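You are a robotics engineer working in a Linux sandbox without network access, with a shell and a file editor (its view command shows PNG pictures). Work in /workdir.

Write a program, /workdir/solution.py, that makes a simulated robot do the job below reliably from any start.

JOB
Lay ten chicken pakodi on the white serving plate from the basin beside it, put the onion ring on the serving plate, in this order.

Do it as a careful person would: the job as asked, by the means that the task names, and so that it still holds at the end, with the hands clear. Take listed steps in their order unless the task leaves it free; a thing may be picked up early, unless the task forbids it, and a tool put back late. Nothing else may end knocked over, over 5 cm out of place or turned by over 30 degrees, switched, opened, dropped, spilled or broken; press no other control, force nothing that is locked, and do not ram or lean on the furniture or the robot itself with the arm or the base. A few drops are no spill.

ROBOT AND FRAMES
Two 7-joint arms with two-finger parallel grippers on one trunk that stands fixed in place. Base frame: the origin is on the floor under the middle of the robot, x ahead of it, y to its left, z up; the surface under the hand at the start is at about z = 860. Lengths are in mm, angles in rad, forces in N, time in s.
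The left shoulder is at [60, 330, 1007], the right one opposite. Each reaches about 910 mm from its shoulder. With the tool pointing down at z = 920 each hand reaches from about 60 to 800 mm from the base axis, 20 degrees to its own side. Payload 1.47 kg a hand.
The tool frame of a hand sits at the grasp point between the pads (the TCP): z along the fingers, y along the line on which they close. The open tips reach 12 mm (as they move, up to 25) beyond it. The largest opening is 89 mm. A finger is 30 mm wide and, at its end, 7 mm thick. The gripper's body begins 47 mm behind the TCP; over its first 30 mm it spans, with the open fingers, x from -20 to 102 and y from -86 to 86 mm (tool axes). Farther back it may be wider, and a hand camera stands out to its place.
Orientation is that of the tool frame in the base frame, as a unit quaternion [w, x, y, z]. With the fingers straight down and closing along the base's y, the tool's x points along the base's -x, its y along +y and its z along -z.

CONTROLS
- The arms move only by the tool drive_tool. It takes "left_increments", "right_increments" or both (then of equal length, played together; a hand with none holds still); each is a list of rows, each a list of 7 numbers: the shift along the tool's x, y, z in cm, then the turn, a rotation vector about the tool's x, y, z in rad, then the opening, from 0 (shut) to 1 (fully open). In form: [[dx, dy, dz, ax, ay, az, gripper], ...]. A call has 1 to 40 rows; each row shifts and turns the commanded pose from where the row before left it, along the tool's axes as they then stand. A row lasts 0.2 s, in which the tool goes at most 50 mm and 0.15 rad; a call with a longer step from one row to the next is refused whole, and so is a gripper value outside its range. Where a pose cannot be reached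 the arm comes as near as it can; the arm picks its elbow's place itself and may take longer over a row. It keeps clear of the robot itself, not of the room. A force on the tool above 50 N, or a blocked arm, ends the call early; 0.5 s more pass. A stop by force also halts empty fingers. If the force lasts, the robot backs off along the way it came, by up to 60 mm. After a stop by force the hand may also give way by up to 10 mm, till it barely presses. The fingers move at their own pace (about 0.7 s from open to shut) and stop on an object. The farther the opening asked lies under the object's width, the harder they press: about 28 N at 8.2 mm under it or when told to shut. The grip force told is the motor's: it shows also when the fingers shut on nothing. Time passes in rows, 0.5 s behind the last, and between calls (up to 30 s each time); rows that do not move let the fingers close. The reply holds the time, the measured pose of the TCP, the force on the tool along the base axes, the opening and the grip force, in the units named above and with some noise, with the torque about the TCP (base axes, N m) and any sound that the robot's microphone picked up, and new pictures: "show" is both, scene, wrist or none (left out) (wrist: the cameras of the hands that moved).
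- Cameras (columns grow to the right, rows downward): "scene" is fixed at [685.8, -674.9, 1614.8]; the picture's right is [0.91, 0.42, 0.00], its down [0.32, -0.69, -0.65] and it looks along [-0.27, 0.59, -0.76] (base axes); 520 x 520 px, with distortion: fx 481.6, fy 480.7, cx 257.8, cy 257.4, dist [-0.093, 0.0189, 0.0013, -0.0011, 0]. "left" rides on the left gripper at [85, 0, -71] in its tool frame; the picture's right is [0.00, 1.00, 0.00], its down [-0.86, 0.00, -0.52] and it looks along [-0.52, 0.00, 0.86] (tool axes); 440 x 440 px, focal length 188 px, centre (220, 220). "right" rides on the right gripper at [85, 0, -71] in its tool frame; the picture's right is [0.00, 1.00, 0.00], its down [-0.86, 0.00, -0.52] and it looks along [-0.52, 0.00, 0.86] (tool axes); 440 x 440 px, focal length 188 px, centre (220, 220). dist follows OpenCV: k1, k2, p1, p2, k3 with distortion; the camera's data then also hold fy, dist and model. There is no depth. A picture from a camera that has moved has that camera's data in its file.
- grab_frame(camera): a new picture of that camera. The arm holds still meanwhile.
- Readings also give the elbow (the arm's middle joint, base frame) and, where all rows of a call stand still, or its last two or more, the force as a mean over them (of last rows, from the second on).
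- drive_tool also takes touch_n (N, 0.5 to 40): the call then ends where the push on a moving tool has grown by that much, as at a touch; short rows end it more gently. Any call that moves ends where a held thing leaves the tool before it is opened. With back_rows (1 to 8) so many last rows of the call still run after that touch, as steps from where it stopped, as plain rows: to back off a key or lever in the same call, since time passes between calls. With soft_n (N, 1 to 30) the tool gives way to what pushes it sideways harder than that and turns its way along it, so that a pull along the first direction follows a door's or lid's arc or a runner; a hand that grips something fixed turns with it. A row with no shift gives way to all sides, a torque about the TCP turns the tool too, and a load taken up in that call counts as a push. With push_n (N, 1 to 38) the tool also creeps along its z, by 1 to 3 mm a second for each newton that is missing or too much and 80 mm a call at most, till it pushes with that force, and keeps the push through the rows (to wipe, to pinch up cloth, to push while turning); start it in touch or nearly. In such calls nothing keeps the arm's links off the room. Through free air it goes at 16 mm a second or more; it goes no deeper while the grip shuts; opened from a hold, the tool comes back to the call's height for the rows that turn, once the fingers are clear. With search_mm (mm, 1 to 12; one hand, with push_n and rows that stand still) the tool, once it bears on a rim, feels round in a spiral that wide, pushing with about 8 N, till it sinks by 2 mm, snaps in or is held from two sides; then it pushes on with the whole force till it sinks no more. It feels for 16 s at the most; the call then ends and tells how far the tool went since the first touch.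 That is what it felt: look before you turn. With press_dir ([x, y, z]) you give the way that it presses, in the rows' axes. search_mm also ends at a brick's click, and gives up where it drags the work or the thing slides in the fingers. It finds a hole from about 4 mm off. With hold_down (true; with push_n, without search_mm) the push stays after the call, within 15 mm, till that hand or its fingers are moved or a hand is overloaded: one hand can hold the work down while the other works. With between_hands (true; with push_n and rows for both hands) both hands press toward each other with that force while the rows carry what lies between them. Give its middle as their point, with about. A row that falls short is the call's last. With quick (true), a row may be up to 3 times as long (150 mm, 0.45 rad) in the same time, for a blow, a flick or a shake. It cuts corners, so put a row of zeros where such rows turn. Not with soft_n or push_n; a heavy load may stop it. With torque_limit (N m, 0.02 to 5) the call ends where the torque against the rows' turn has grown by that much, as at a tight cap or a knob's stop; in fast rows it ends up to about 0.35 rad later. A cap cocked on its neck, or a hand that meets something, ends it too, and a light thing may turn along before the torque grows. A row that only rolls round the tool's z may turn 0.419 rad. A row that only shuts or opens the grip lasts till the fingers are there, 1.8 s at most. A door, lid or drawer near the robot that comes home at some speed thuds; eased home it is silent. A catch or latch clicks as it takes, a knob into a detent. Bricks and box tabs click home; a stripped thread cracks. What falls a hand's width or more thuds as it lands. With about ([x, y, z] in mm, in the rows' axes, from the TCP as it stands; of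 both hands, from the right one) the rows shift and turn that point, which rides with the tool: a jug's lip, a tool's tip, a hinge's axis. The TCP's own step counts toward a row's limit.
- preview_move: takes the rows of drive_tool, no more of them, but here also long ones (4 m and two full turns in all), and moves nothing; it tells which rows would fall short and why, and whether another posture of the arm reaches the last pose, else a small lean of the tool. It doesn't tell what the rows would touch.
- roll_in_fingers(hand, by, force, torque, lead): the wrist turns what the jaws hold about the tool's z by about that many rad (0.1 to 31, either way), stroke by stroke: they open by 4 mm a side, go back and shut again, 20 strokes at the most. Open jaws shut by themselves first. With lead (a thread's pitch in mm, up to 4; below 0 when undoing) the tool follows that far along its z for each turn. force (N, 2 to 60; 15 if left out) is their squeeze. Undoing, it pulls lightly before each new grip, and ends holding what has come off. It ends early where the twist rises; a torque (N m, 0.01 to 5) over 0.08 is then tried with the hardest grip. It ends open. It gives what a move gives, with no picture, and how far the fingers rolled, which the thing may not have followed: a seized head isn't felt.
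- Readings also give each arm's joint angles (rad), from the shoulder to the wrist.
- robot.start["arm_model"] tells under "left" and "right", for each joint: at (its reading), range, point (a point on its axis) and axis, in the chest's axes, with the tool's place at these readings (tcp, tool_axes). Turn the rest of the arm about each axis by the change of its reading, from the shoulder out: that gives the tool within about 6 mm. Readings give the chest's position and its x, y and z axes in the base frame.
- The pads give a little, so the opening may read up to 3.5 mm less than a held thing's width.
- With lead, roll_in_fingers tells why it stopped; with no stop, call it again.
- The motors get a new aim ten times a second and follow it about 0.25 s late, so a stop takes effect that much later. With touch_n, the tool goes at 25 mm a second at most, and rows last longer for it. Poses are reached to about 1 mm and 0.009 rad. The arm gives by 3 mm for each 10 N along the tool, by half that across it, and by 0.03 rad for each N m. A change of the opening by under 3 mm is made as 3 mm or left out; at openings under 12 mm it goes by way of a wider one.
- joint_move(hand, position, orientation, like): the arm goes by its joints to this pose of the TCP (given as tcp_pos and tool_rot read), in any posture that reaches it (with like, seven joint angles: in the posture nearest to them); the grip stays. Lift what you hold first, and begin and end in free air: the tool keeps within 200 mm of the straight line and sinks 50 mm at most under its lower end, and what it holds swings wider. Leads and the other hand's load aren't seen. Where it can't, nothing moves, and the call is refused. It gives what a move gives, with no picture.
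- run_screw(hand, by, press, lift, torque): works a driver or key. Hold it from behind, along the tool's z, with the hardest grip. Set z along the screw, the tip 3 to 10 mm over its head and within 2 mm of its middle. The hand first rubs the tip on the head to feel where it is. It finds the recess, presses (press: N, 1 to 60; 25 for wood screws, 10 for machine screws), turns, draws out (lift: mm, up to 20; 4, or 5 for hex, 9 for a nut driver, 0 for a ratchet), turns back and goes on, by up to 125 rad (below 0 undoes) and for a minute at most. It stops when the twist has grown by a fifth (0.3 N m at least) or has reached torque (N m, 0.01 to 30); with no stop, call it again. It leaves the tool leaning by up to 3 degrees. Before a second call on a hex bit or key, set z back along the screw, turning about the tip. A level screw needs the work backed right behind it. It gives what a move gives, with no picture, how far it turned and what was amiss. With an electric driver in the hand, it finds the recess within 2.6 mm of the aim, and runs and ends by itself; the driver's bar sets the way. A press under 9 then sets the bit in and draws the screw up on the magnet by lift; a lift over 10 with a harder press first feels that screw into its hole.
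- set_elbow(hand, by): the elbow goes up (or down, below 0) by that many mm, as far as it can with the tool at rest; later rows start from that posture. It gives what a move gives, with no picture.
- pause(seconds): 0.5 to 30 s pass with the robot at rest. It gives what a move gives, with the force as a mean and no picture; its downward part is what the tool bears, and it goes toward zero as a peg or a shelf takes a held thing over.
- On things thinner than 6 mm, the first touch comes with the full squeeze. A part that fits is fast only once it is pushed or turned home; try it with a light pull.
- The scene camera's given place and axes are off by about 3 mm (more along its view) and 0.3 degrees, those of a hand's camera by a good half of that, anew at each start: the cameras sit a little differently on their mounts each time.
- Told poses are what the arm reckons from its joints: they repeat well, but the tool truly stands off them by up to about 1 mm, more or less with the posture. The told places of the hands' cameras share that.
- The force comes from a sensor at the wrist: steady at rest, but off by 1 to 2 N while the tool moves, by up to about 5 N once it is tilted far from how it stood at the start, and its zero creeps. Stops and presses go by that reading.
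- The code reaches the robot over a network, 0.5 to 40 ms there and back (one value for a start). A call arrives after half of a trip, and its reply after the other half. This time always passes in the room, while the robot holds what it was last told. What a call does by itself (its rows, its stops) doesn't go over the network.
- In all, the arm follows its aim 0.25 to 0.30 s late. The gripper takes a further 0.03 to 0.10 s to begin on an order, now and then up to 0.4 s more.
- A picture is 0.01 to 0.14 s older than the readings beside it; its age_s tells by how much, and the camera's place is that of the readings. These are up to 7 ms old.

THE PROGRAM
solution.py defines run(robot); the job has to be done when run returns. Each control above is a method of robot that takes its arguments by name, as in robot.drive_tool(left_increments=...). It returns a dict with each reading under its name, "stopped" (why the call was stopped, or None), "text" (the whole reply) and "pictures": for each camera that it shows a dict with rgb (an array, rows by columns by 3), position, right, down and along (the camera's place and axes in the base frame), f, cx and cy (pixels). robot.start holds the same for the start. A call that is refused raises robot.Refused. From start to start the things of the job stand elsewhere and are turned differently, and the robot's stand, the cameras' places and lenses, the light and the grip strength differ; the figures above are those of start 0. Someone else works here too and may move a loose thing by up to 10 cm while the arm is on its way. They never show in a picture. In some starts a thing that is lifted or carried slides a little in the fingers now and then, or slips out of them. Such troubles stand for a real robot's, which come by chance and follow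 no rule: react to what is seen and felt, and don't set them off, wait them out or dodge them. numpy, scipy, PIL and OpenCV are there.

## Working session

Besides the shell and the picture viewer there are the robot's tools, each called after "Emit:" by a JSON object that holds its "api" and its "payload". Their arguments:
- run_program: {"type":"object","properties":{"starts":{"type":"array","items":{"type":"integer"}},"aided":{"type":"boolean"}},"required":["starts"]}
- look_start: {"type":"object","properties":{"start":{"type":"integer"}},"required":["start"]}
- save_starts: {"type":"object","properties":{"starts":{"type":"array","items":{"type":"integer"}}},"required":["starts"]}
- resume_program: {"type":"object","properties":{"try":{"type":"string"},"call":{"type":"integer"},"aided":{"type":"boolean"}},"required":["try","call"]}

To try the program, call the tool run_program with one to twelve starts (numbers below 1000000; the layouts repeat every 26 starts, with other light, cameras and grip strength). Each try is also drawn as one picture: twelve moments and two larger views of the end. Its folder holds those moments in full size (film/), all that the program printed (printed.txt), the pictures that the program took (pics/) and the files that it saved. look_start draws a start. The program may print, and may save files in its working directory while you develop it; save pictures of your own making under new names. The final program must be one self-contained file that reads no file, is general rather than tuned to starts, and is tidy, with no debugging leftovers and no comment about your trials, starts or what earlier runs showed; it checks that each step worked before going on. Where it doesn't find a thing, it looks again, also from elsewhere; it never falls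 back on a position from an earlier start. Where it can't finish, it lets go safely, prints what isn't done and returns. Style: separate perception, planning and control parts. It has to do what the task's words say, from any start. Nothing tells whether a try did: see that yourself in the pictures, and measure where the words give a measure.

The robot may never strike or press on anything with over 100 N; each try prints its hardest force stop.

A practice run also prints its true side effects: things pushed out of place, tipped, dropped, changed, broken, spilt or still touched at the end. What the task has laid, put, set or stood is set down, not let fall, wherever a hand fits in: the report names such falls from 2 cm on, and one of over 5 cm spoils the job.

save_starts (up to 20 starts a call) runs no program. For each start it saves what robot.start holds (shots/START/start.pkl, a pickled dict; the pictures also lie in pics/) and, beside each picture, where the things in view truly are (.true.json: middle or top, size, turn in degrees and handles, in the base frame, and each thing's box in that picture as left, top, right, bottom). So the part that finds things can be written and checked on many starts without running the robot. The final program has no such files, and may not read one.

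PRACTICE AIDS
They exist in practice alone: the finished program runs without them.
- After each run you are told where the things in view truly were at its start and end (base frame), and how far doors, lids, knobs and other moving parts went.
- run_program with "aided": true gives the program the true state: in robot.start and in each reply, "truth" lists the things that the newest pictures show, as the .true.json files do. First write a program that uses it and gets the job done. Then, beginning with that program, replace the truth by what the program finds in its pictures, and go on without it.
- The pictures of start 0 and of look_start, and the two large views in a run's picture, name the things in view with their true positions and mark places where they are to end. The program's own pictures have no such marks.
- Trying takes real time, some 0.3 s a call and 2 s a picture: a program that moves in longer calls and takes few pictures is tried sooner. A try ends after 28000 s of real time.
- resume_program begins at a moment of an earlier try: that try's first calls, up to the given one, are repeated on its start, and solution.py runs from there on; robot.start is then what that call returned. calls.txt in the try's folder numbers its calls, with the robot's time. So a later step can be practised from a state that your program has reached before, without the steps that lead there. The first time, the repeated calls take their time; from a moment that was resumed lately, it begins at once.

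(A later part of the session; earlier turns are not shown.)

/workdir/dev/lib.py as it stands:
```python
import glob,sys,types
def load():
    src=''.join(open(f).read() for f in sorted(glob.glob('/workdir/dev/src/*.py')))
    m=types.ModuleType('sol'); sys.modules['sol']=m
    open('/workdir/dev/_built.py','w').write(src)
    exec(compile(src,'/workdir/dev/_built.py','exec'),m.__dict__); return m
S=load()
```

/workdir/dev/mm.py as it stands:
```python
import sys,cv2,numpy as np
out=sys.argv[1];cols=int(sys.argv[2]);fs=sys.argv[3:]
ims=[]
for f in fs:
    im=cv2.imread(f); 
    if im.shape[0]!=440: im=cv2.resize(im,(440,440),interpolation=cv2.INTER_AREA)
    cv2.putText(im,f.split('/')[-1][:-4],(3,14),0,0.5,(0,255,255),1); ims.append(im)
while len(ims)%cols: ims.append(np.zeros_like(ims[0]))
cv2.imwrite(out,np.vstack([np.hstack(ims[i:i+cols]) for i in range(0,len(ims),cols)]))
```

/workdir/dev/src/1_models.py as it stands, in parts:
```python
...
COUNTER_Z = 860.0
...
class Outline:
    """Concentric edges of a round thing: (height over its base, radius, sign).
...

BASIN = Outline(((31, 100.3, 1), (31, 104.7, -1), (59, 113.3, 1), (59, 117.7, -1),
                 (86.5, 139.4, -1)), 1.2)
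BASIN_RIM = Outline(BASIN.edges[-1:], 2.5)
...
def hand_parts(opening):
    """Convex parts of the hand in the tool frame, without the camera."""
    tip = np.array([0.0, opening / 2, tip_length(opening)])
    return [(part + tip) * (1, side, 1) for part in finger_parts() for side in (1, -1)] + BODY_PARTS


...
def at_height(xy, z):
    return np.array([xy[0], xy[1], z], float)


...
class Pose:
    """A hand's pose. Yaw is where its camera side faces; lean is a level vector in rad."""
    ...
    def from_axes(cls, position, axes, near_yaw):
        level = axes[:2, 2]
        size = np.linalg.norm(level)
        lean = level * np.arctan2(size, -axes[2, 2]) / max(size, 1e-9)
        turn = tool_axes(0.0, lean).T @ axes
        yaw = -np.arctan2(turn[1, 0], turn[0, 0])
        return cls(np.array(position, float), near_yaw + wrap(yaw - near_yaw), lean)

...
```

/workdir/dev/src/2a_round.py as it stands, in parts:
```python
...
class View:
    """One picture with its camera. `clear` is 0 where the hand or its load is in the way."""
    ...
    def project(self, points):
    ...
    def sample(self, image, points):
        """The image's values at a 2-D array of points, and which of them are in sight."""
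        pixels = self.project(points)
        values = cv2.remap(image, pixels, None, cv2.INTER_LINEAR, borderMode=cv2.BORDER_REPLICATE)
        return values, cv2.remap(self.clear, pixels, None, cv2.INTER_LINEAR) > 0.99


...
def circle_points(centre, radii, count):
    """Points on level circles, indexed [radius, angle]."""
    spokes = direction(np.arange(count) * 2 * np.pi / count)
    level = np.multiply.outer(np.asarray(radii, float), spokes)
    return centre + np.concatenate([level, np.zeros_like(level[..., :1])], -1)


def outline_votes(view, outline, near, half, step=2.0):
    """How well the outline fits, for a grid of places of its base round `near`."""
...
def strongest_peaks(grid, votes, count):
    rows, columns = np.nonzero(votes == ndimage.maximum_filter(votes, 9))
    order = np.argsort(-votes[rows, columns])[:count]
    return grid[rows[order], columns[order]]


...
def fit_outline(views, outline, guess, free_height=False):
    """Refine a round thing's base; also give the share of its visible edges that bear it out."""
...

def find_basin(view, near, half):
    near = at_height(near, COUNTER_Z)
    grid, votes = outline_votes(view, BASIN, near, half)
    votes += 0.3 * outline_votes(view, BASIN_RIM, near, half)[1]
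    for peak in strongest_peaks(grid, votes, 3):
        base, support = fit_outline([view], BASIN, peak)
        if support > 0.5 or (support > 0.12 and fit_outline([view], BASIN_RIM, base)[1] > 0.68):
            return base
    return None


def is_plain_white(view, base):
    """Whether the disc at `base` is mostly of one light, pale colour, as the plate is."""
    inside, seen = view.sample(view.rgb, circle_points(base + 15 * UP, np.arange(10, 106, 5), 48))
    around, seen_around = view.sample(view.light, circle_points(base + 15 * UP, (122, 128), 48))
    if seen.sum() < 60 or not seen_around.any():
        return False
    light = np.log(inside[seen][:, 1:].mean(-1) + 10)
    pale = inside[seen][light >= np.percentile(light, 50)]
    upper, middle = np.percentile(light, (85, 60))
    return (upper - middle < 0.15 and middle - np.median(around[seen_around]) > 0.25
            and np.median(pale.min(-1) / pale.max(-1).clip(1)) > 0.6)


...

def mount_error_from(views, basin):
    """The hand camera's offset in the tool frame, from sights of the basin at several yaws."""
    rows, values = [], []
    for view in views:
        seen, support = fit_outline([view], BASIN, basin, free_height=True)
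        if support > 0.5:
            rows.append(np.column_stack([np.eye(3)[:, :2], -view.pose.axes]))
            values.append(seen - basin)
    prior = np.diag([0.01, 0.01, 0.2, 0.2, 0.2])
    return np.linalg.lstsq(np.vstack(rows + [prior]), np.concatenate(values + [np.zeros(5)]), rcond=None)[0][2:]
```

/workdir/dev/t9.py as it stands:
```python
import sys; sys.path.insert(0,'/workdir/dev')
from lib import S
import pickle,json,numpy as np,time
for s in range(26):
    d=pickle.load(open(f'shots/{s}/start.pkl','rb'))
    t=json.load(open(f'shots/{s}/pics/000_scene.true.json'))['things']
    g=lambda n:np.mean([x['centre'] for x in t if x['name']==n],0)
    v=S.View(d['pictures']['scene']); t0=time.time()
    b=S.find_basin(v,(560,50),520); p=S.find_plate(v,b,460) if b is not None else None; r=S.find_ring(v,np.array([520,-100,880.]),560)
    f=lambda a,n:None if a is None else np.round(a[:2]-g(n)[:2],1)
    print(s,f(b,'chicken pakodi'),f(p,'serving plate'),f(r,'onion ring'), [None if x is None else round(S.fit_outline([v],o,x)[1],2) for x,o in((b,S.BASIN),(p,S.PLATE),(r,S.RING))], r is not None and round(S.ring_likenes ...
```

Emit:
{"api": "run_program", "payload": {"starts": [2,12,19,22,24], "aided": true}}

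```text
start 2: the program ran to its end; ended at 22 s after 17 calls; force stops 0; side effects: none; picture: runs/009_start2/film.png
truly, at the start (base frame, mm): serving plate middle [620.0, 300.0, 871.0], turned -90.0 degrees; chicken pakodi middle [694.0, -11.0, 877.0], turned 44.0 degrees; chicken pakodi middle [635.0, 68.0, 875.0], turned -155.0 degrees; chicken pakodi middle [585.0, -5.0, 875.0], turned -48.0 degrees; chicken pakodi middle [667.0, 43.0, 876.0], turned 157.0 degrees; chicken pakodi middle [585.0, 61.0, 876.0], turned -116.0 degrees; chicken pakodi middle [639.0, -13.0, 873.0], turned -7.0 degrees; chicken pakodi middle [621.0, 95.0, 885.0], turned -155.0 degrees; chicken pakodi middle [597.0, -38.0, 879.0], turned 2.0 degrees; chicken pakodi middle [671.0, 9.0, 883.0], turned 57.0 degrees; chicken pakodi middle [612.0, 3.0, 875.0], turned 63.0 degrees; chicken pakodi middle [665.0, -45.0, 880.0], turned 22.0 degrees; chicken pakodi middle [688.0, 69.0, 883.0], turned 136.0 degrees; onion ring middle [445.0, -315.0, 887.0], turned -94.0 degrees; onion slice middle [506.0, -217.0, 882.0], turned -138.0 degrees; onion slice middle [526.0, -251.0, 882.0], turned -99.0 degrees
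truly, at the end (base frame, mm): serving plate middle [620.0, 300.0, 871.0], turned -90.0 degrees; chicken pakodi middle [694.0, -11.0, 877.0], turned 44.0 degrees; chicken pakodi middle [635.0, 68.0, 875.0], turned -155.0 degrees; chicken pakodi middle [585.0, -5.0, 875.0], turned -48.0 degrees; chicken pakodi middle [667.0, 43.0, 876.0], turned 157.0 degrees; chicken pakodi middle [585.0, 61.0, 876.0], turned -116.0 degrees; chicken pakodi middle [639.0, -13.0, 873.0], turned -7.0 degrees; chicken pakodi middle [621.0, 95.0, 885.0], turned -155.0 degrees; chicken pakodi middle [597.0, -38.0, 879.0], turned 2.0 degrees; chicken pakodi middle [671.0, 9.0, 883.0], turned 57.0 degrees; chicken pakodi middle [612.0, 3.0, 875.0], turned 63.0 degrees; chicken pakodi middle [665.0, -45.0, 880.0], turned 22.0 degrees; chicken pakodi middle [688.0, 69.0, 883.0], turned 136.0 degrees; onion ring middle [445.0, -315.0, 887.0], turned -94.0 degrees; skimmer middle [650.0, 515.0, 869.0], turned 35.0 degrees; pakodi basin middle [636.0, 23.0, 904.0], turned -87.0 degrees
truly, parts that move: middle table drawer slides from 0 (shut) to 330 (open) mm: 0 at the start, 0 to 0 on the way, 0 at the end
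True
True
[636.11044762  24.73984178 860.        ] (array([637.17024339,  25.5862339 , 862.87118683]), np.float64(0.8081841432225064))
True
[633.64084729  22.24705155 860.        ] (array([634.58703434,  22.72506784, 863.04040689]), np.float64(0.8447837150127226))
True
[633.82991916  25.00988961 860.        ] (array([634.62527538,  25.52720149, 862.54217001]), np.float64(0.8170103092783505))
mount [1.32712662 0.52402794 3.09983483]
True
(array([635.97221702,  24.4728536 , 859.36171327]), np.float64(0.8159509202453987))
True
(array([636.14483049,  23.74475448, 860.25744122]), np.float64(0.7446236559139785))
True
(array([635.76938565,  23.82932697, 859.47866444]), np.float64(0.8620689655172413))
True
(array([636.27558312,  23.57434762, 859.66741781]), np.float64(0.8710801393728222))
[619.1968623  300.60316946 860.        ]
real time 42

start 12: the program crashed; ended at 7 s after 3 calls; force stops 0; side effects: none; picture: runs/009_start12/film.png
truly, at the start (base frame, mm): serving plate middle [644.0, 411.0, 871.0], turned -83.0 degrees; chicken pakodi middle [710.0, 77.0, 877.0], turned 38.0 degrees; chicken pakodi middle [660.0, 163.0, 875.0], turned -162.0 degrees; chicken pakodi middle [603.0, 95.0, 875.0], turned -54.0 degrees; chicken pakodi middle [689.0, 134.0, 876.0], turned 151.0 degrees; chicken pakodi middle [610.0, 161.0, 876.0], turned -122.0 degrees; chicken pakodi middle [656.0, 81.0, 873.0], turned -13.0 degrees; chicken pakodi middle [650.0, 190.0, 885.0], turned -161.0 degrees; chicken pakodi middle [611.0, 61.0, 879.0], turned -4.0 degrees; chicken pakodi middle [690.0, 100.0, 883.0], turned 50.0 degrees; chicken pakodi middle [630.0, 101.0, 875.0], turned 56.0 degrees; chicken pakodi middle [679.0, 46.0, 880.0], turned 16.0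 degrees; chicken pakodi middle [714.0, 158.0, 883.0], turned 130.0 degrees; onion ring middle [533.0, -254.0, 887.0], turned -88.0 degrees; onion slice middle [583.0, -150.0, 882.0], turned -132.0 degrees; onion slice middle [607.0, -182.0, 882.0], turned -93.0 degrees
truly, at the end (base frame, mm): serving plate middle [644.0, 411.0, 871.0], turned -83.0 degrees; chicken pakodi middle [710.0, 77.0, 877.0], turned 38.0 degrees; chicken pakodi middle [660.0, 163.0, 875.0], turned -162.0 degrees; chicken pakodi middle [603.0, 95.0, 875.0], turned -54.0 degrees; chicken pakodi middle [689.0, 134.0, 876.0], turned 151.0 degrees; chicken pakodi middle [610.0, 161.0, 876.0], turned -122.0 degrees; chicken pakodi middle [656.0, 81.0, 873.0], turned -13.0 degrees; chicken pakodi middle [650.0, 190.0, 885.0], turned -161.0 degrees; chicken pakodi middle [611.0, 61.0, 879.0], turned -4.0 degrees; chicken pakodi middle [690.0, 100.0, 883.0], turned 50.0 degrees; chicken pakodi middle [630.0, 101.0, 875.0], turned 56.0 degrees; chicken pakodi middle [679.0, 46.0, 880.0], turned 16.0 degrees; chicken pakodi middle [714.0, 158.0, 883.0], turned 130.0 degrees; onion ring middle [533.0, -254.0, 887.0], turned -88.0 degrees; pakodi basin middle [657.0, 118.0, 904.0], turned -93.0 degrees; flour tin middle [930.0, 170.0, 910.0], turned -90.0 degrees
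truly, parts that move: middle table drawer slides from 0 (shut) to 330 (open) mm: 0 at the start, 0 to 0 on the way, 0 at the end
True
True
None (array(nan), 0.0)
real time 13
Traceback (most recent call last):
  File "solution.py", line 488, in run
    try: _run(r)
         ~~~~^^^
  File "solution.py", line 462, in run
    print(L.move(viewing_pose('left',at_height(b,1090),tw))); v=L.look(); out['cal'].append(v)
                                     ~~~~~~~~~^^^^^^^^
  File "solution.py", line 104, in at_height
    return np.array([xy[0], xy[1], z], float)
                     ~~^^^
TypeError: 'NoneType' object is not subscriptable

start 19: the program ran to its end; ended at 24 s after 17 calls; force stops 0; side effects: none; picture: runs/009_start19/film.png
truly, at the start (base frame, mm): serving plate middle [619.0, 392.0, 871.0], turned -92.0 degrees; chicken pakodi middle [655.0, 73.0, 877.0], turned 45.0 degrees; chicken pakodi middle [595.0, 152.0, 875.0], turned -154.0 degrees; chicken pakodi middle [546.0, 78.0, 875.0], turned -47.0 degrees; chicken pakodi middle [627.0, 128.0, 876.0], turned 158.0 degrees; chicken pakodi middle [545.0, 144.0, 876.0], turned -115.0 degrees; chicken pakodi middle [600.0, 71.0, 873.0], turned -6.0 degrees; chicken pakodi middle [581.0, 178.0, 885.0], turned -154.0 degrees; chicken pakodi middle [558.0, 45.0, 879.0], turned 3.0 degrees; chicken pakodi middle [632.0, 94.0, 883.0], turned 58.0 degrees; chicken pakodi middle [573.0, 87.0, 875.0], turned 63.0 degrees; chicken pakodi middle [627.0, 39.0, 880.0], turned 23.0 degrees; chicken pakodi middle [648.0, 153.0, 883.0], turned 137.0 degrees; onion ring middle [487.0, -233.0, 887.0], turned -90.0 degrees; onion slice middle [540.0, -130.0, 882.0], turned -134.0 degrees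; onion slice middle [563.0, -163.0, 882.0], turned -94.0 degrees
truly, at the end (base frame, mm): serving plate middle [619.0, 392.0, 871.0], turned -92.0 degrees; chicken pakodi middle [655.0, 73.0, 877.0], turned 45.0 degrees; chicken pakodi middle [595.0, 152.0, 875.0], turned -154.0 degrees; chicken pakodi middle [627.0, 128.0, 876.0], turned 158.0 degrees; chicken pakodi middle [545.0, 144.0, 876.0], turned -115.0 degrees; chicken pakodi middle [581.0, 178.0, 885.0], turned -154.0 degrees; chicken pakodi middle [632.0, 94.0, 883.0], turned 58.0 degrees; chicken pakodi middle [648.0, 153.0, 883.0], turned 137.0 degrees; onion ring middle [487.0, -233.0, 887.0], turned -90.0 degrees; skimmer middle [650.0, 615.0, 869.0], turned 35.0 degrees; pakodi basin middle [597.0, 107.0, 904.0], turned -86.0 degrees; left table drawer middle [429.0, 510.0, 743.0], slid to 0.0 (shut 0.0, open 330.0); mixing bowl middle [910.0, 345.0, 899.0], turned -90.0 degrees; middle table drawer middle [428.0, 120.0, 743.0], slid to 0.0 (shut 0.0, open 330.0); marinated chicken piece middle [879.0, 552.0, 874.0]; small chopping board middle [567.0, -248.0, 870.0], turned -92.0 degrees
truly, parts that move: middle table drawer slides from 0 (shut) to 330 (open) mm: 0 at the start, 0 to 0 on the way, 0 at the end; left table drawer slides from 0 (shut) to 330 (open) mm: 0 at the start, 0 to 0 on the way, 0 at the end
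True
True
[596.93061275 105.22821924 860.        ] (array([597.17390749, 105.64226653, 861.51003567]), np.float64(0.7963917525773195))
True
[598.13169309 109.91086524 860.        ] (array([598.24671138, 110.77713319, 861.81560546]), np.float64(0.8705583756345178))
True
[599.44791642 106.83572435 860.        ] (array([599.70952294, 107.09035287, 861.11434528]), np.float64(0.8188775510204082))
mount [-2.83625849  0.3307674   0.913489  ]
True
(array([597.59023059, 107.94525398, 860.31026491]), np.float64(0.7925696594427245))
True
(array([597.43383346, 108.3839185 , 860.13662273]), np.float64(0.7150837988826816))
True
(array([597.66272471, 108.49457483, 860.16535473]), np.float64(0.8650519031141869))
True
(array([597.75319653, 107.85249349, 860.09726309]), np.float64(0.8424657534246576))
[620.17436652 395.14605255 860.        ]
real time 46

start 22: the program ran to its end; ended at 20 s after 17 calls; force stops 0; side effects: none; picture: runs/009_start22/film.png
truly, at the start (base frame, mm): serving plate middle [636.0, 330.0, 871.0], turned -64.0 degrees; chicken pakodi middle [703.0, -28.0, 877.0], turned 38.0 degrees; chicken pakodi middle [654.0, 58.0, 875.0], turned -162.0 degrees; chicken pakodi middle [596.0, -9.0, 875.0], turned -55.0 degrees; chicken pakodi middle [683.0, 29.0, 876.0], turned 150.0 degrees; chicken pakodi middle [603.0, 56.0, 876.0], turned -122.0 degrees; chicken pakodi middle [649.0, -23.0, 873.0], turned -14.0 degrees; chicken pakodi middle [643.0, 85.0, 885.0], turned -161.0 degrees; chicken pakodi middle [604.0, -44.0, 879.0], turned -4.0 degrees; chicken pakodi middle [683.0, -5.0, 883.0], turned 50.0 degrees; chicken pakodi middle [623.0, -4.0, 875.0], turned 56.0 degrees; chicken pakodi middle [671.0, -59.0, 880.0], turned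 16.0 degrees; chicken pakodi middle [707.0, 52.0, 883.0], turned 130.0 degrees; onion ring middle [463.0, -334.0, 887.0], turned -101.0 degrees; onion slice middle [535.0, -243.0, 882.0], turned -145.0 degrees; onion slice middle [551.0, -280.0, 882.0], turned -105.0 degrees
truly, at the end (base frame, mm): serving plate middle [636.0, 330.0, 871.0], turned -64.0 degrees; chicken pakodi middle [703.0, -28.0, 877.0], turned 38.0 degrees; chicken pakodi middle [654.0, 58.0, 875.0], turned -162.0 degrees; chicken pakodi middle [596.0, -9.0, 875.0], turned -55.0 degrees; chicken pakodi middle [683.0, 29.0, 876.0], turned 150.0 degrees; chicken pakodi middle [603.0, 56.0, 876.0], turned -122.0 degrees; chicken pakodi middle [649.0, -23.0, 873.0], turned -14.0 degrees; chicken pakodi middle [643.0, 85.0, 885.0], turned -161.0 degrees; chicken pakodi middle [604.0, -44.0, 879.0], turned -4.0 degrees; chicken pakodi middle [683.0, -5.0, 883.0], turned 50.0 degrees; chicken pakodi middle [623.0, -4.0, 875.0], turned 56.0 degrees; chicken pakodi middle [671.0, -59.0, 880.0], turned 16.0 degrees; chicken pakodi middle [707.0, 52.0, 883.0], turned 130.0 degrees; onion ring middle [463.0, -334.0, 887.0], turned -101.0 degrees; skimmer middle [650.0, 515.0, 869.0], turned 35.0 degrees; left table drawer middle [429.0, 410.0, 743.0], slid to 0.0 (shut 0.0, open 330.0)
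truly, parts that move: middle table drawer slides from 0 (shut) to 330 (open) mm: 0 at the start, 0 to 0 on the way, 0 at the end; left table drawer slides from 0 (shut) to 330 (open) mm: 0 at the start, 0 to 0 on the way, 0 at the end
True
True
[652.00746699  12.54172716 860.        ] (array([652.05614444,  12.58733208, 860.54297821]), np.float64(0.6870229007633588))
True
[647.92175062  11.30710768 860.        ] (array([647.98911122,  12.27332908, 861.82922889]), np.float64(0.7429305912596401))
True
[649.39988852  13.45817111 860.        ] (array([650.36622943,  14.14053405, 861.87809437]), np.float64(0.6938775510204082))
mount [0.70203425 1.74835301 1.59195084]
True
(array([650.19077841,  12.03328409, 860.05519769]), np.float64(0.6303030303030303))
True
(array([650.20790464,  10.95028093, 859.235435  ]), np.float64(0.5040871934604905))
True
(array([650.38006801,  12.38237247, 860.82292285]), np.float64(0.8006872852233677))
True
(array([650.48557617,  12.18578798, 860.53528742]), np.float64(0.71280276816609))
[636.37892369 329.80717119 860.        ]
real time 42

start 24: the program ran to its end; ended at 21 s after 17 calls; force stops 0; side effects: none; picture: runs/009_start24/film.png
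truly, at the start (base frame, mm): serving plate middle [670.0, 400.0, 871.0], turned -90.0 degrees; chicken pakodi middle [733.0, 62.0, 877.0], turned 37.0 degrees; chicken pakodi middle [685.0, 148.0, 875.0], turned -163.0 degrees; chicken pakodi middle [627.0, 83.0, 875.0], turned -56.0 degrees; chicken pakodi middle [714.0, 119.0, 876.0], turned 149.0 degrees; chicken pakodi middle [635.0, 148.0, 876.0], turned -123.0 degrees; chicken pakodi middle [679.0, 67.0, 873.0], turned -15.0 degrees; chicken pakodi middle [676.0, 176.0, 885.0], turned -163.0 degrees; chicken pakodi middle [634.0, 48.0, 879.0], turned -6.0 degrees; chicken pakodi middle [714.0, 85.0, 883.0], turned 49.0 degrees; chicken pakodi middle [654.0, 87.0, 875.0], turned 55.0 degrees; chicken pakodi middle [701.0, 32.0, 880.0], turned 15.0 degrees; chicken pakodi middle [739.0, 142.0, 883.0], turned 128.0 degrees; onion ring middle [556.0, -251.0, 887.0], turned -81.0 degrees; onion slice middle [593.0, -142.0, 882.0], turned -125.0 degrees; onion slice middle [621.0, -171.0, 882.0], turned -86.0 degrees
truly, at the end (base frame, mm): serving plate middle [670.0, 400.0, 871.0], turned -90.0 degrees; chicken pakodi middle [733.0, 62.0, 877.0], turned 37.0 degrees; chicken pakodi middle [685.0, 148.0, 875.0], turned -163.0 degrees; chicken pakodi middle [627.0, 83.0, 875.0], turned -56.0 degrees; chicken pakodi middle [714.0, 119.0, 876.0], turned 149.0 degrees; chicken pakodi middle [635.0, 148.0, 876.0], turned -123.0 degrees; chicken pakodi middle [679.0, 67.0, 873.0], turned -15.0 degrees; chicken pakodi middle [676.0, 176.0, 885.0], turned -163.0 degrees; chicken pakodi middle [634.0, 48.0, 879.0], turned -6.0 degrees; chicken pakodi middle [714.0, 85.0, 883.0], turned 49.0 degrees; chicken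 pakodi middle [654.0, 87.0, 875.0], turned 55.0 degrees; chicken pakodi middle [701.0, 32.0, 880.0], turned 15.0 degrees; chicken pakodi middle [739.0, 142.0, 883.0], turned 128.0 degrees; onion ring middle [556.0, -251.0, 887.0], turned -81.0 degrees; skimmer middle [700.0, 615.0, 869.0], turned 35.0 degrees; pakodi basin middle [681.0, 104.0, 904.0], turned -94.0 degrees
truly, parts that move: middle table drawer slides from 0 (shut) to 330 (open) mm: 0 at the start, 0 to 0 on the way, 0 at the end
True
True
[679.89099218  99.36907955 860.        ] (array([680.02852971,  99.11695787, 859.40882942]), np.float64(0.2832080200501253))
True
[684.2034196  101.09009577 860.        ] (array([683.50587606, 104.54881451, 864.3555946 ]), np.float64(0.7180851063829787))
True
[681.77759844  98.23438595 860.        ] (array([681.63883488,  97.81358016, 859.33955467]), np.float64(0.41309823677581864))
mount [0. 0. 0.]
True
(array([681.43480424,  97.38256446, 859.04821877]), np.float64(0.4626865671641791))
True
(array([682.35228912,  99.44904901, 860.71190652]), np.float64(0.5444444444444444))
True
(array([681.11534199,  97.04454198, 859.20199935]), np.float64(0.46779661016949153))
True
(array([681.1885389 ,  99.30387946, 859.15825126]), np.float64(0.41))
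[672.08701482 399.26904676 860.        ]
real time 40
```

```bash
cd /workdir && ls runs/009_start24/pics runs/009_start12/pics | head -40; python dev/mm.py dev/a.png 3 runs/009_start12/pics/004_left.png runs/009_start24/pics/004_left.png runs/009_start24/pics/006_left.png runs/009_start24/pics/010_left.png runs/009_start22/pics/010_left.png runs/009_start19/pics/010_left.png; cat runs/009_start24/pics/004_left.json runs/009_start12/pics/004_left.json
```

```text
runs/009_start12/pics:
000_left.json
000_left.png
000_right.json
000_right.png
000_scene.json
000_scene.png
004_left.json
004_left.png

runs/009_start24/pics:
000_left.json
000_left.png
000_right.json
000_right.png
000_scene.json
000_scene.png
004_left.json
004_left.png
007_left.json
007_left.png
009_left.json
009_left.png
011_left.json
011_left.png
014_left.json
014_left.png
016_left.json
016_left.png
018_left.json
018_left.png
020_left.json
020_left.png
{"position": [680.5, 96.9, 1090.5], "right": [-0.9822, 0.188, 0.0047], "down": [0.1786, 0.9249, 0.3355], "along": [0.0587, 0.3304, -0.9421], "f": 187.5, "cx": 220.0, "cy": 220.0, "age_s": 0.031}{"position": [654.9, 120.9, 1090.1], "right": [-0.9863, 0.1646, -0.0019], "down": [0.1542, 0.9278, 0.3397], "along": [0.0577, 0.3348, -0.9405], "f": 187.5, "cx": 220.0, "cy": 220.0, "age_s": 0.049}[ WARN:0@0.020] global loadsave.cpp:275 findDecoder imread_('runs/009_start24/pics/006_left.png'): can't open/read file: check file path/integrity
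Traceback (most recent call last):
  File "/workdir/dev/mm.py", line 6, in <module>
    if im.shape[0]!=440: im=cv2.resize(im,(440,440),interpolation=cv2.INTER_AREA)
       ^^^^^^^^
AttributeError: 'NoneType' object has no attribute 'shape'
```

View /workdir/dev/a.png

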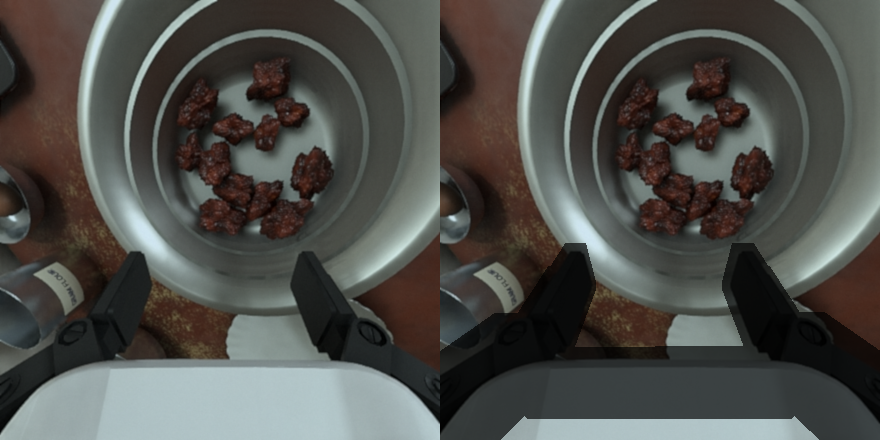

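```bash
cd /workdir && python dev/mm.py dev/a.png 3 runs/009_start12/pics/004_left.png runs/009_start24/pics/004_left.png runs/009_start24/pics/007_left.png runs/009_start24/pics/011_left.png runs/009_start22/pics/011_left.png runs/009_start19/pics/011_left.png
```

```text
(no output)
```

View /workdir/dev/a.png

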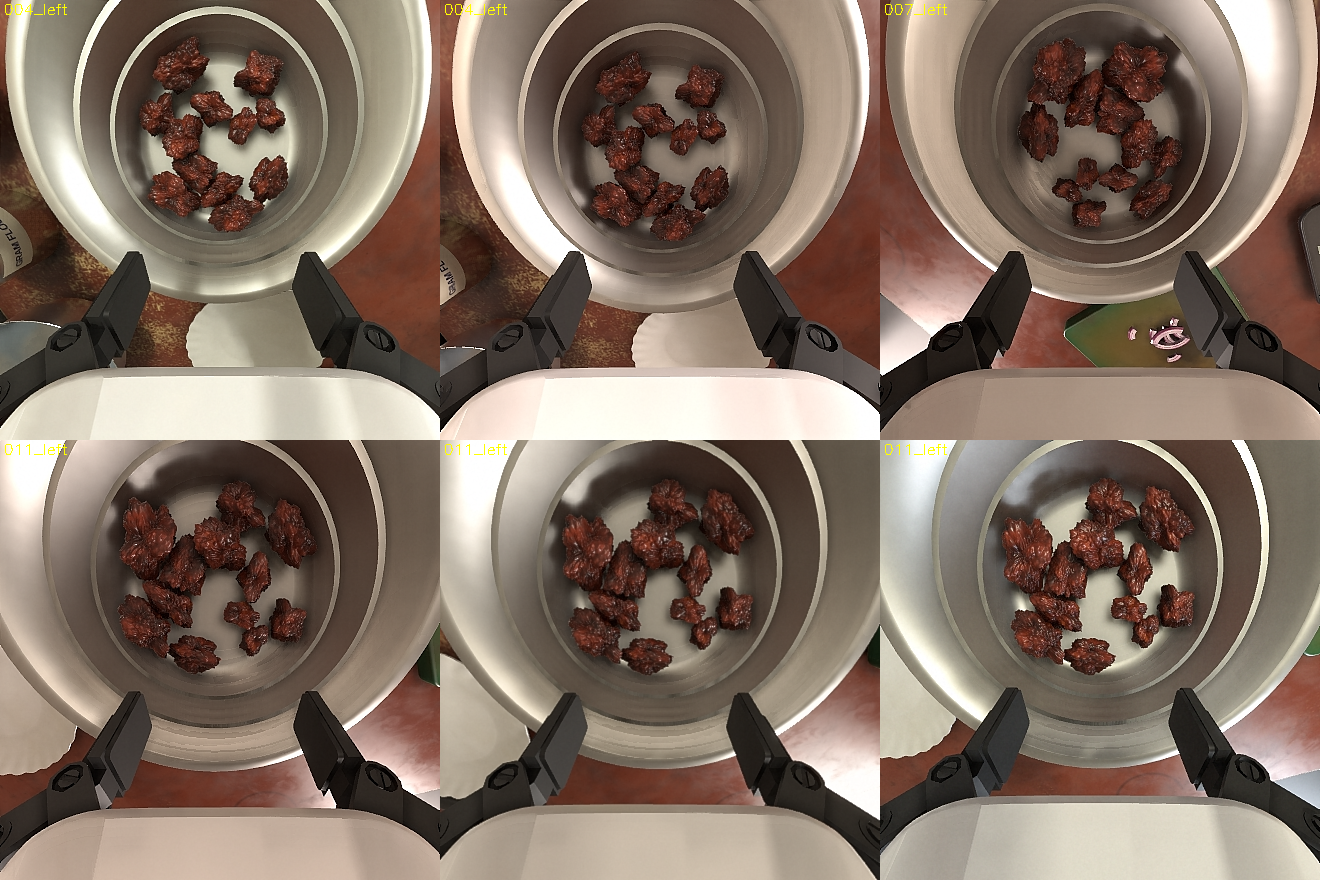

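```bash
cd /workdir && cat >> dev/lib.py <<'EOF'

import pickle, numpy as np, cv2
from scipy.spatial.transform import Rotation
def log_views(run, side='left', mount=np.zeros(3)):
    log=pickle.load(open(f'/workdir/runs/{run}/log.pkl','rb')); out=[]; last=log[0][2]
    for i,(n,k,r) in enumerate(log):
        if side+'_tcp_pos' in r: last=r
        if n=='grab_frame' and k['camera']==side:
            w,x,y,z=last[side+'_tool_rot']; ax=Rotation.from_quat([x,y,z,w]).as_matrix()
            P=S.Pose.from_axes(last[side+'_tcp_pos'],ax,0)
            v=S.View(r['pictures'][side],P,S.hand_parts(last[side+'_width']),mount); v.truth=r.get('truth'); v.call=i; v.width=last[side+'_width']; out.append(v)
    return out,log
def truth_of(v,name): return [t for t in v.truth if t['name']==name]
EOF
cat > dev/t12.py <<'EOF'
import sys; sys.path.insert(0,'dev')
from lib import *
import time
for run in ('009_start12','009_start24','009_start22','009_start2'):
    V,log=log_views(run)
    b0=[t for r in log for t in (r[2].get('truth') or []) if t['name']=='pakodi basin']
    b=np.array(b0[0]['centre'][:2]+[860.]) if b0 else np.array([657,118,860.])
    print(run,b)
    for v in V[:7]:
        t=time.time()
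        res=[]
        for dz in (-6,-3,0,3,6,9):
            g,vo=S.outline_votes(v,S.BASIN,b+(0,0,dz),20)
            pk=S.strongest_peaks(g,vo,1)[0]
            f,s=S.fit_outline([v],S.BASIN,pk,True); res.append((round(float(s),2),round(float(vo.max()),2),dz,(f-b).round(1).tolist()))
        print('  ',round(v.pose.yaw,2),max(res),[r[:2] for r in res],round(time.time()-t,2))
EOF
python dev/t12.py
```

```text
009_start12 [657. 118. 860.]
   -1.74 (0.82, 0.37, 3, [-1.3, -0.8, 2.6]) [(0.34, 0.19), (0.27, 0.22), (0.82, 0.32), (0.82, 0.37), (0.82, 0.2), (0.42, 0.11)] 0.32
009_start24 [681. 104. 860.]
   -1.76 (0.68, 0.24, 3, [-1.2, -1.0, 4.2]) [(0.34, 0.16), (0.34, 0.23), (0.68, 0.21), (0.68, 0.24), (0.68, 0.21), (0.39, 0.12)] 0.28
   1.05 (0.72, 0.3, 3, [2.5, 0.5, 4.4]) [(0.39, 0.21), (0.39, 0.28), (0.72, 0.22), (0.72, 0.3), (0.72, 0.23), (0.72, 0.18)] 0.28
   -0.36 (0.66, 0.22, 3, [1.4, -2.3, 4.2]) [(0.37, 0.19), (0.39, 0.26), (0.4, 0.25), (0.66, 0.22), (0.66, 0.18), (0.48, 0.17)] 0.28
   -0.36 (0.62, 0.16, 3, [1.3, -2.5, 4.2]) [(0.41, 0.13), (0.46, 0.21), (0.46, 0.2), (0.62, 0.16), (0.62, 0.11), (0.5, 0.14)] 0.27
   -0.36 (0.56, 0.13, 3, [1.4, -4.2, 1.2]) [(0.51, 0.18), (0.54, 0.26), (0.55, 0.29), (0.56, 0.13), (0.54, 0.11), (0.54, 0.18)] 0.27
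   -0.3 (0.76, 0.21, 3, [1.8, -2.2, 4.4]) [(0.25, 0.11), (0.45, 0.13), (0.46, 0.12), (0.76, 0.21), (0.76, 0.18), (0.46, 0.07)] 0.27
   -0.41 (0.73, 0.21, 3, [1.1, -2.0, 4.2]) [(0.31, 0.12), (0.41, 0.16), (0.72, 0.15), (0.73, 0.21), (0.73, 0.18), (0.46, 0.12)] 0.27
009_start22 [650.  13. 860.]
   -1.88 (0.69, 0.25, 0, [2.1, -0.4, 0.5]) [(0.28, 0.23), (0.69, 0.24), (0.69, 0.25), (0.69, 0.21), (0.68, 0.13), (0.4, 0.13)] 0.26
   0.91 (0.74, 0.32, 0, [-2.0, -0.7, 1.8]) [(0.37, 0.29), (0.39, 0.27), (0.74, 0.32), (0.74, 0.31), (0.74, 0.21), (0.7, 0.22)] 0.26
   -0.5 (0.69, 0.29, 0, [0.4, 1.1, 1.9]) [(0.33, 0.26), (0.69, 0.28), (0.69, 0.29), (0.69, 0.26), (0.69, 0.21), (0.65, 0.19)] 0.27
   -0.49 (0.63, 0.21, 0, [0.1, 1.1, 1.5]) [(0.4, 0.21), (0.44, 0.22), (0.63, 0.21), (0.63, 0.16), (0.62, 0.14), (0.48, 0.15)] 0.27
   -0.49 (0.55, 0.18, 9, [0.5, 3.3, 5.1]) [(0.52, 0.24), (0.52, 0.33), (0.52, 0.25), (0.49, 0.11), (0.54, 0.2), (0.55, 0.18)] 0.26
   -0.44 (0.8, 0.24, 3, [0.2, 1.4, 2.2]) [(0.41, 0.12), (0.42, 0.15), (0.8, 0.21), (0.8, 0.24), (0.8, 0.09), (0.44, 0.1)] 0.27
   -0.54 (0.72, 0.21, 0, [0.5, 1.2, 1.9]) [(0.37, 0.17), (0.72, 0.18), (0.72, 0.21), (0.71, 0.19), (0.71, 0.15), (0.65, 0.15)] 0.27
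009_start2 [636.  23. 860.]
   -1.89 (0.81, 0.39, 3, [1.2, 2.6, 2.9]) [(0.27, 0.2), (0.79, 0.24), (0.81, 0.33), (0.81, 0.39), (0.81, 0.27), (0.81, 0.13)] 0.27
   0.91 (0.86, 0.21, -6, [-1.4, -0.4, 2.9]) [(0.86, 0.21), (0.84, 0.25), (0.84, 0.37), (0.84, 0.51), (0.84, 0.33), (0.85, 0.21)] 0.26
   -0.49 (0.82, 0.42, 3, [-1.4, 2.5, 2.5]) [(0.35, 0.23), (0.82, 0.26), (0.82, 0.37), (0.82, 0.42), (0.82, 0.25), (0.82, 0.19)] 0.27
   -0.49 (0.82, 0.29, 3, [-1.5, 2.8, 2.1]) [(0.34, 0.19), (0.8, 0.21), (0.82, 0.28), (0.82, 0.29), (0.82, 0.15), (0.8, 0.17)] 0.28
   -0.49 (0.75, 0.16, 9, [-1.3, 2.1, 3.0]) [(0.73, 0.18), (0.74, 0.25), (0.74, 0.31), (0.74, 0.3), (0.74, 0.22), (0.75, 0.16)] 0.27
   -0.43 (0.86, 0.31, 3, [-1.8, 2.1, 2.2]) [(0.42, 0.18), (0.41, 0.2), (0.86, 0.28), (0.86, 0.31), (0.86, 0.13), (0.4, 0.14)] 0.26
   -0.54 (0.87, 0.31, 3, [-1.1, 2.0, 2.4]) [(0.87, 0.19), (0.87, 0.23), (0.87, 0.3), (0.87, 0.31), (0.87, 0.21), (0.87, 0.19)] 0.25
```

```bash
cd /workdir && python - <<'EOF'
p='dev/src/1_models.py'; s=open(p).read()
s=s.replace('''BASIN = Outline(((31, 100.3, 1), (31, 104.7, -1), (59, 113.3, 1), (59, 117.7, -1),
                 (86.5, 139.4, -1)), 1.2)''','''BASIN = Outline(((32.7, 100.3, 1), (32.7, 104.7, -1), (60.7, 113.3, 1), (60.7, 117.7, -1),
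                 (88.0, 139.6, -1)), 1.2)''')
open(p,'w').write(s)
p='dev/src/2a_round.py'; s=open(p).read()
a=s.index('def find_basin'); b=s.index('def is_plain_white')
s=s[:a]+'''def find_basin(view, near, half, heights=(0.0,)):
    """The basin's base. With several `heights` to start from, its height is fitted as well."""
    fits = []
    for height in heights:
        start = at_height(near, COUNTER_Z + height)
        grid, votes = outline_votes(view, BASIN, start, half)
        votes += 0.3 * outline_votes(view, BASIN_RIM, start, half)[1]
        fits += [fit_outline([view], BASIN, peak, len(heights) > 1) for peak in strongest_peaks(grid, votes, 3)]
    for base, support in sorted(fits, key=lambda fit: -fit[1]):
        if support > 0.5 or (support > 0.12 and fit_outline([view], BASIN_RIM, base)[1] > 0.68):
            return base
    return None


'''+s[b:]
a=s.index('def mount_error_from')
s=s[:a]+'''def mount_error_from(sights):
    """The hand camera's offset in the tool frame, from (view, basin seen) pairs at several yaws."""
    middle = at_height(np.mean([seen for _, seen in sights], 0), COUNTER_Z)
    rows = [np.column_stack([np.eye(3)[:, :2], -view.pose.axes]) for view, _ in sights]
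    values = [seen - middle for _, seen in sights]
    prior = np.diag([0.01, 0.01, 0.2, 0.2, 0.2])
    return np.linalg.lstsq(np.vstack(rows + [prior]), np.concatenate(values + [np.zeros(5)]), rcond=None)[0][2:]


'''
open(p,'w').write(s)
EOF
cat >> dev/lib.py <<'EOF'
def calibrated(run):
    V,log=log_views(run)
    b=S.find_basin(S.View(log[0][2]['pictures']['scene']),(560,50),520)
    sights=[(v,S.find_basin(v,b,60,(-4,0,4))) for v in V[:3]]
    m=S.mount_error_from(sights)
    V,log=log_views(run,mount=m)
    b,s=S.fit_outline(V[:3],S.BASIN,S.find_basin(V[2],b,60))
    return V,log,b,m,s
EOF
cat > dev/t13.py <<'EOF'
import sys; sys.path.insert(0,'dev')
from lib import *
D={}
for run in ('008_start1','009_start2','009_start19','009_start22','009_start24'):
    V,log,b,m,s=calibrated(run)
    tb=[t for r in log for t in (r[2].get('truth') or []) if t['name']=='pakodi basin']
    print(run,b.round(1),m.round(1),round(s,2),tb[0]['centre'] if tb else None, S.fit_outline(V[3:7],S.BASIN,b,True))
print(V[3].truth[0], truth_of(V[3],'chicken pakodi')[0])
EOF
python dev/t13.py; python dev/t9.py | tail -30 | cut -c1-150
```

```text
008_start1 [641.8 -79.4 860. ] [ 0.4 -0.8 -0.8] 0.8 [642.0, -79.0, 904.0] (array([641.65183342, -79.51669681, 859.97127692]), np.float64(0.7501970055161544))
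009_start2 [636.1  24.  860. ] [1.7 0.5 1.5] 0.82 [636.0, 23.0, 904.0] (array([636.1170648 ,  23.85119091, 859.69772547]), np.float64(0.77698975571316))
009_start19 [597.2 108.1 860. ] [-2.5  0.3 -0.7] 0.83 [597.0, 107.0, 904.0] (array([597.5760329 , 108.1591096 , 860.09412225]), np.float64(0.8004750593824228))
009_start22 [650.1  12.  860. ] [ 1.   1.8 -0.1] 0.7 [650.0, 13.0, 904.0] (array([650.33480903,  12.15299367, 860.49985739]), np.float64(0.6666666666666666))
009_start24 [681.5 103.9 860. ] [-1.9 -1.6  2.2] 0.69 [681.0, 104.0, 904.0] (array([681.56700991, 103.82166557, 859.98370709]), np.float64(0.6499602227525855))
{'name': 'serving plate', 'centre': [670.0, 400.0, 871.0], 'size': [224.0, 224.0, 22.0], 'yaw': -90.0, 'tilt': 0, 'foot_top_z': [860.0, 882.0]} {'name': 'chicken pakodi', 'centre': [733.0, 62.0, 877.0], 'size': [46.0, 32.0, 30.0], 'yaw': 37.0, 'tilt': 16, 'foot_top_z': [856.0, 899.0]}
0 [-2.4  4.7] [0.2 2.2] [-1.5  1.1] [np.float64(0.44), np.float64(0.81), np.float64(0.96)] 1.02 1.0
1 [ 2.9 -7.5] [ 6.3 -7.9] [ 3.8 -3. ] [np.float64(0.26), np.float64(0.79), np.float64(1.0)] 0.93 0.9
2 [2.6 1.8] [4.7 1.6] [ 3.1 -4.6] [np.float64(0.53), np.float64(1.0), np.float64(0.68)] 0.79 0.9
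3 [-0.5  8.9] [1.1 4.5] [1.9 6.2] [np.float64(0.76), np.float64(1.0), np.float64(0.74)] 0.82 0.9
4 [-0.9 -3.2] [ 1.4 -9.2] [ 1.2 -6.2] [np.float64(0.53), np.float64(1.0), np.float64(0.99)] 0.93 1.0
5 [-4.2 -3.7] [-3.8 -9.2] [-0.1 -6.3] [np.float64(0.32), np.float64(0.83), np.float64(1.0)] 1.05 1.0
6 [-1.8  1.9] [2.  2.7] [-1.4  0.9] [np.float64(0.28), np.float64(0.81), np.float64(1.0)] 1.0 1.0
7 [-3. 11.] [-0.6  5.4] [-2.  10.4] [np.float64(0.65), np.float64(1.0), np.float64(0.71)] 0.65 1.0
8 [-0.3  5.7] [2.  5.6] [0.8 2.5] [np.float64(0.33), np.float64(0.74), np.float64(1.0)] 1.07 1.0
9 [0.1 6. ] [4.1 4.6] [0.9 0.8] [np.float64(0.55), np.float64(0.95), np.float64(1.0)] 0.93 1.0
10 [ 0.8 -1.8] [ 2.3 -5.2] [ 2.1 -5.6] [np.float64(0.46), np.float64(0.79), np.float64(1.0)] 1.04 1.0
11 [-4.8  1.1] [-2.6 -5. ] [-3.2 -3.6] [np.float64(0.6), np.float64(1.0), np.float64(0.51)] 0.78 1.0
12 [-4.   8.8] [-1.5  5. ] [-3.7  5. ] [np.float64(0.57), np.float64(1.0), np.float64(0.73)] 0.7 0.9
13 [-2.1  2.6] [-0.5  2.8] [-0.3 -2.2] [np.float64(0.35), np.float64(0.78), np.float64(0.99)] 0.97 0.9
14 [-5.3  1.4] [-2.  -1.9] [-5.1 -4.5] [np.float64(0.8), np.float64(1.0), np.float64(0.91)] 0.88 0.9
15 [-0.   1.2] [ 2.1 -3.6] [ 2.1 -1.4] [np.float64(0.8), np.float64(1.0), np.float64(0.72)] 0.88 0.9
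16 [-2.8  1.9] [-2.3  0.6] [-0.3 -4.5] [np.float64(0.55), np.float64(1.0), np.float64(0.46)] 0.7 0.9
17 [-0.3 19.8] [ 0.7 13.9] [ 2.9 20.4] [np.float64(0.65), np.float64(1.0), np.float64(0.83)] 0.78 1.0
18 [-3.4 -5.1] [-2.9 -8.8] [-0.7 -5.9] [np.float64(0.27), np.float64(0.81), np.float64(0.99)] 1.0 0.9
19 [-6.8 10.4] [-5.   4.8] [-3.5  6.6] [np.float64(0.56), np.float64(1.0), np.float64(0.67)] 0.78 0.9
20 [-4.8 -1.7] [-4.1  2.1] [-2.4  1.1] [np.float64(0.21), np.float64(0.85), np.float64(1.0)] 1.04 0.9
21 [-2.8 10.8] [-0.6  7.4] [-1.5  9. ] [np.float64(0.32), np.float64(1.0), np.float64(0.42)] 0.53 0.9
22 [-0.8 10.5] [ 0.9 10.3] [-2.   5.3] [np.float64(0.2), np.float64(0.75), np.float64(0.98)] 1.0 0.9
23 [-3.3  9.7] [-1.8  3.3] [-0.4  7.6] [np.float64(0.55), np.float64(1.0), np.float64(0.83)] 0.84 0.9
24 [-2.4 -1.9] [-0.8 -3.3] [ -0.4 -10.5] [np.float64(0.61), np.float64(1.0), np.float64(0.79)] 0.82 0.9
25 [ 3.8 10.1] [5.  5.3] [7.5 7.1] [np.float64(0.61), np.float64(1.0), np.float64(0.88)] 0.84 0.9
```

```bash
cd /workdir && cat > dev/t14.py <<'EOF'
import sys; sys.path.insert(0,'dev')
from lib import *
from scipy import ndimage
import time,os
if not os.path.exists('dev/cache.pkl'):
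    D={r:calibrated(r) for r in ('008_start1','009_start2','009_start19','009_start22','009_start24')}
    pickle.dump({r:(d[0],d[2]) for r,d in D.items()},open('dev/cache.pkl','wb'))
D=pickle.load(open('dev/cache.pkl','rb'))
def redness(v,base):
    g=cv2.GaussianBlur(v.rgb,(0,0),0.7)
    red=np.log((g[...,0]+6)/(g[...,1:].mean(-1)+6))
    val,seen=v.sample(red,S.circle_points(base+10*S.UP,np.arange(10,100,4),60))
    return red-np.percentile(val[seen],15)
rows=[]
for r,(V,b) in D.items():
    v=V[3]; red=redness(v,b); c=v.project(b+15*S.UP).astype(int)
    sl=(slice(max(c[1]-115,0),max(c[1]-115,0)+230),slice(c[0]-115,c[0]+115))
    a=np.clip(v.rgb[sl][...,::-1]*1.5,0,255).astype(np.uint8)
    m=cv2.applyColorMap(np.clip(red[sl]*255,0,255).astype(np.uint8),cv2.COLORMAP_TURBO)
    l=np.log(v.rgb[...,0]+12); tex=cv2.GaussianBlur(l,(0,0),0.6)-cv2.GaussianBlur(l,(0,0),2)
    e=np.sqrt(cv2.GaussianBlur(tex*tex,(0,0),1.5))
    t=cv2.applyColorMap(np.clip(e[sl]*1500,0,255).astype(np.uint8),cv2.COLORMAP_TURBO)
    rows.append(np.vstack([a,m,t]))
cv2.imwrite('dev/a.png',cv2.resize(np.hstack(rows),None,fx=1.5,fy=1.5,interpolation=cv2.INTER_CUBIC))
EOF
python dev/t14.py
```

```text
(no output)
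```

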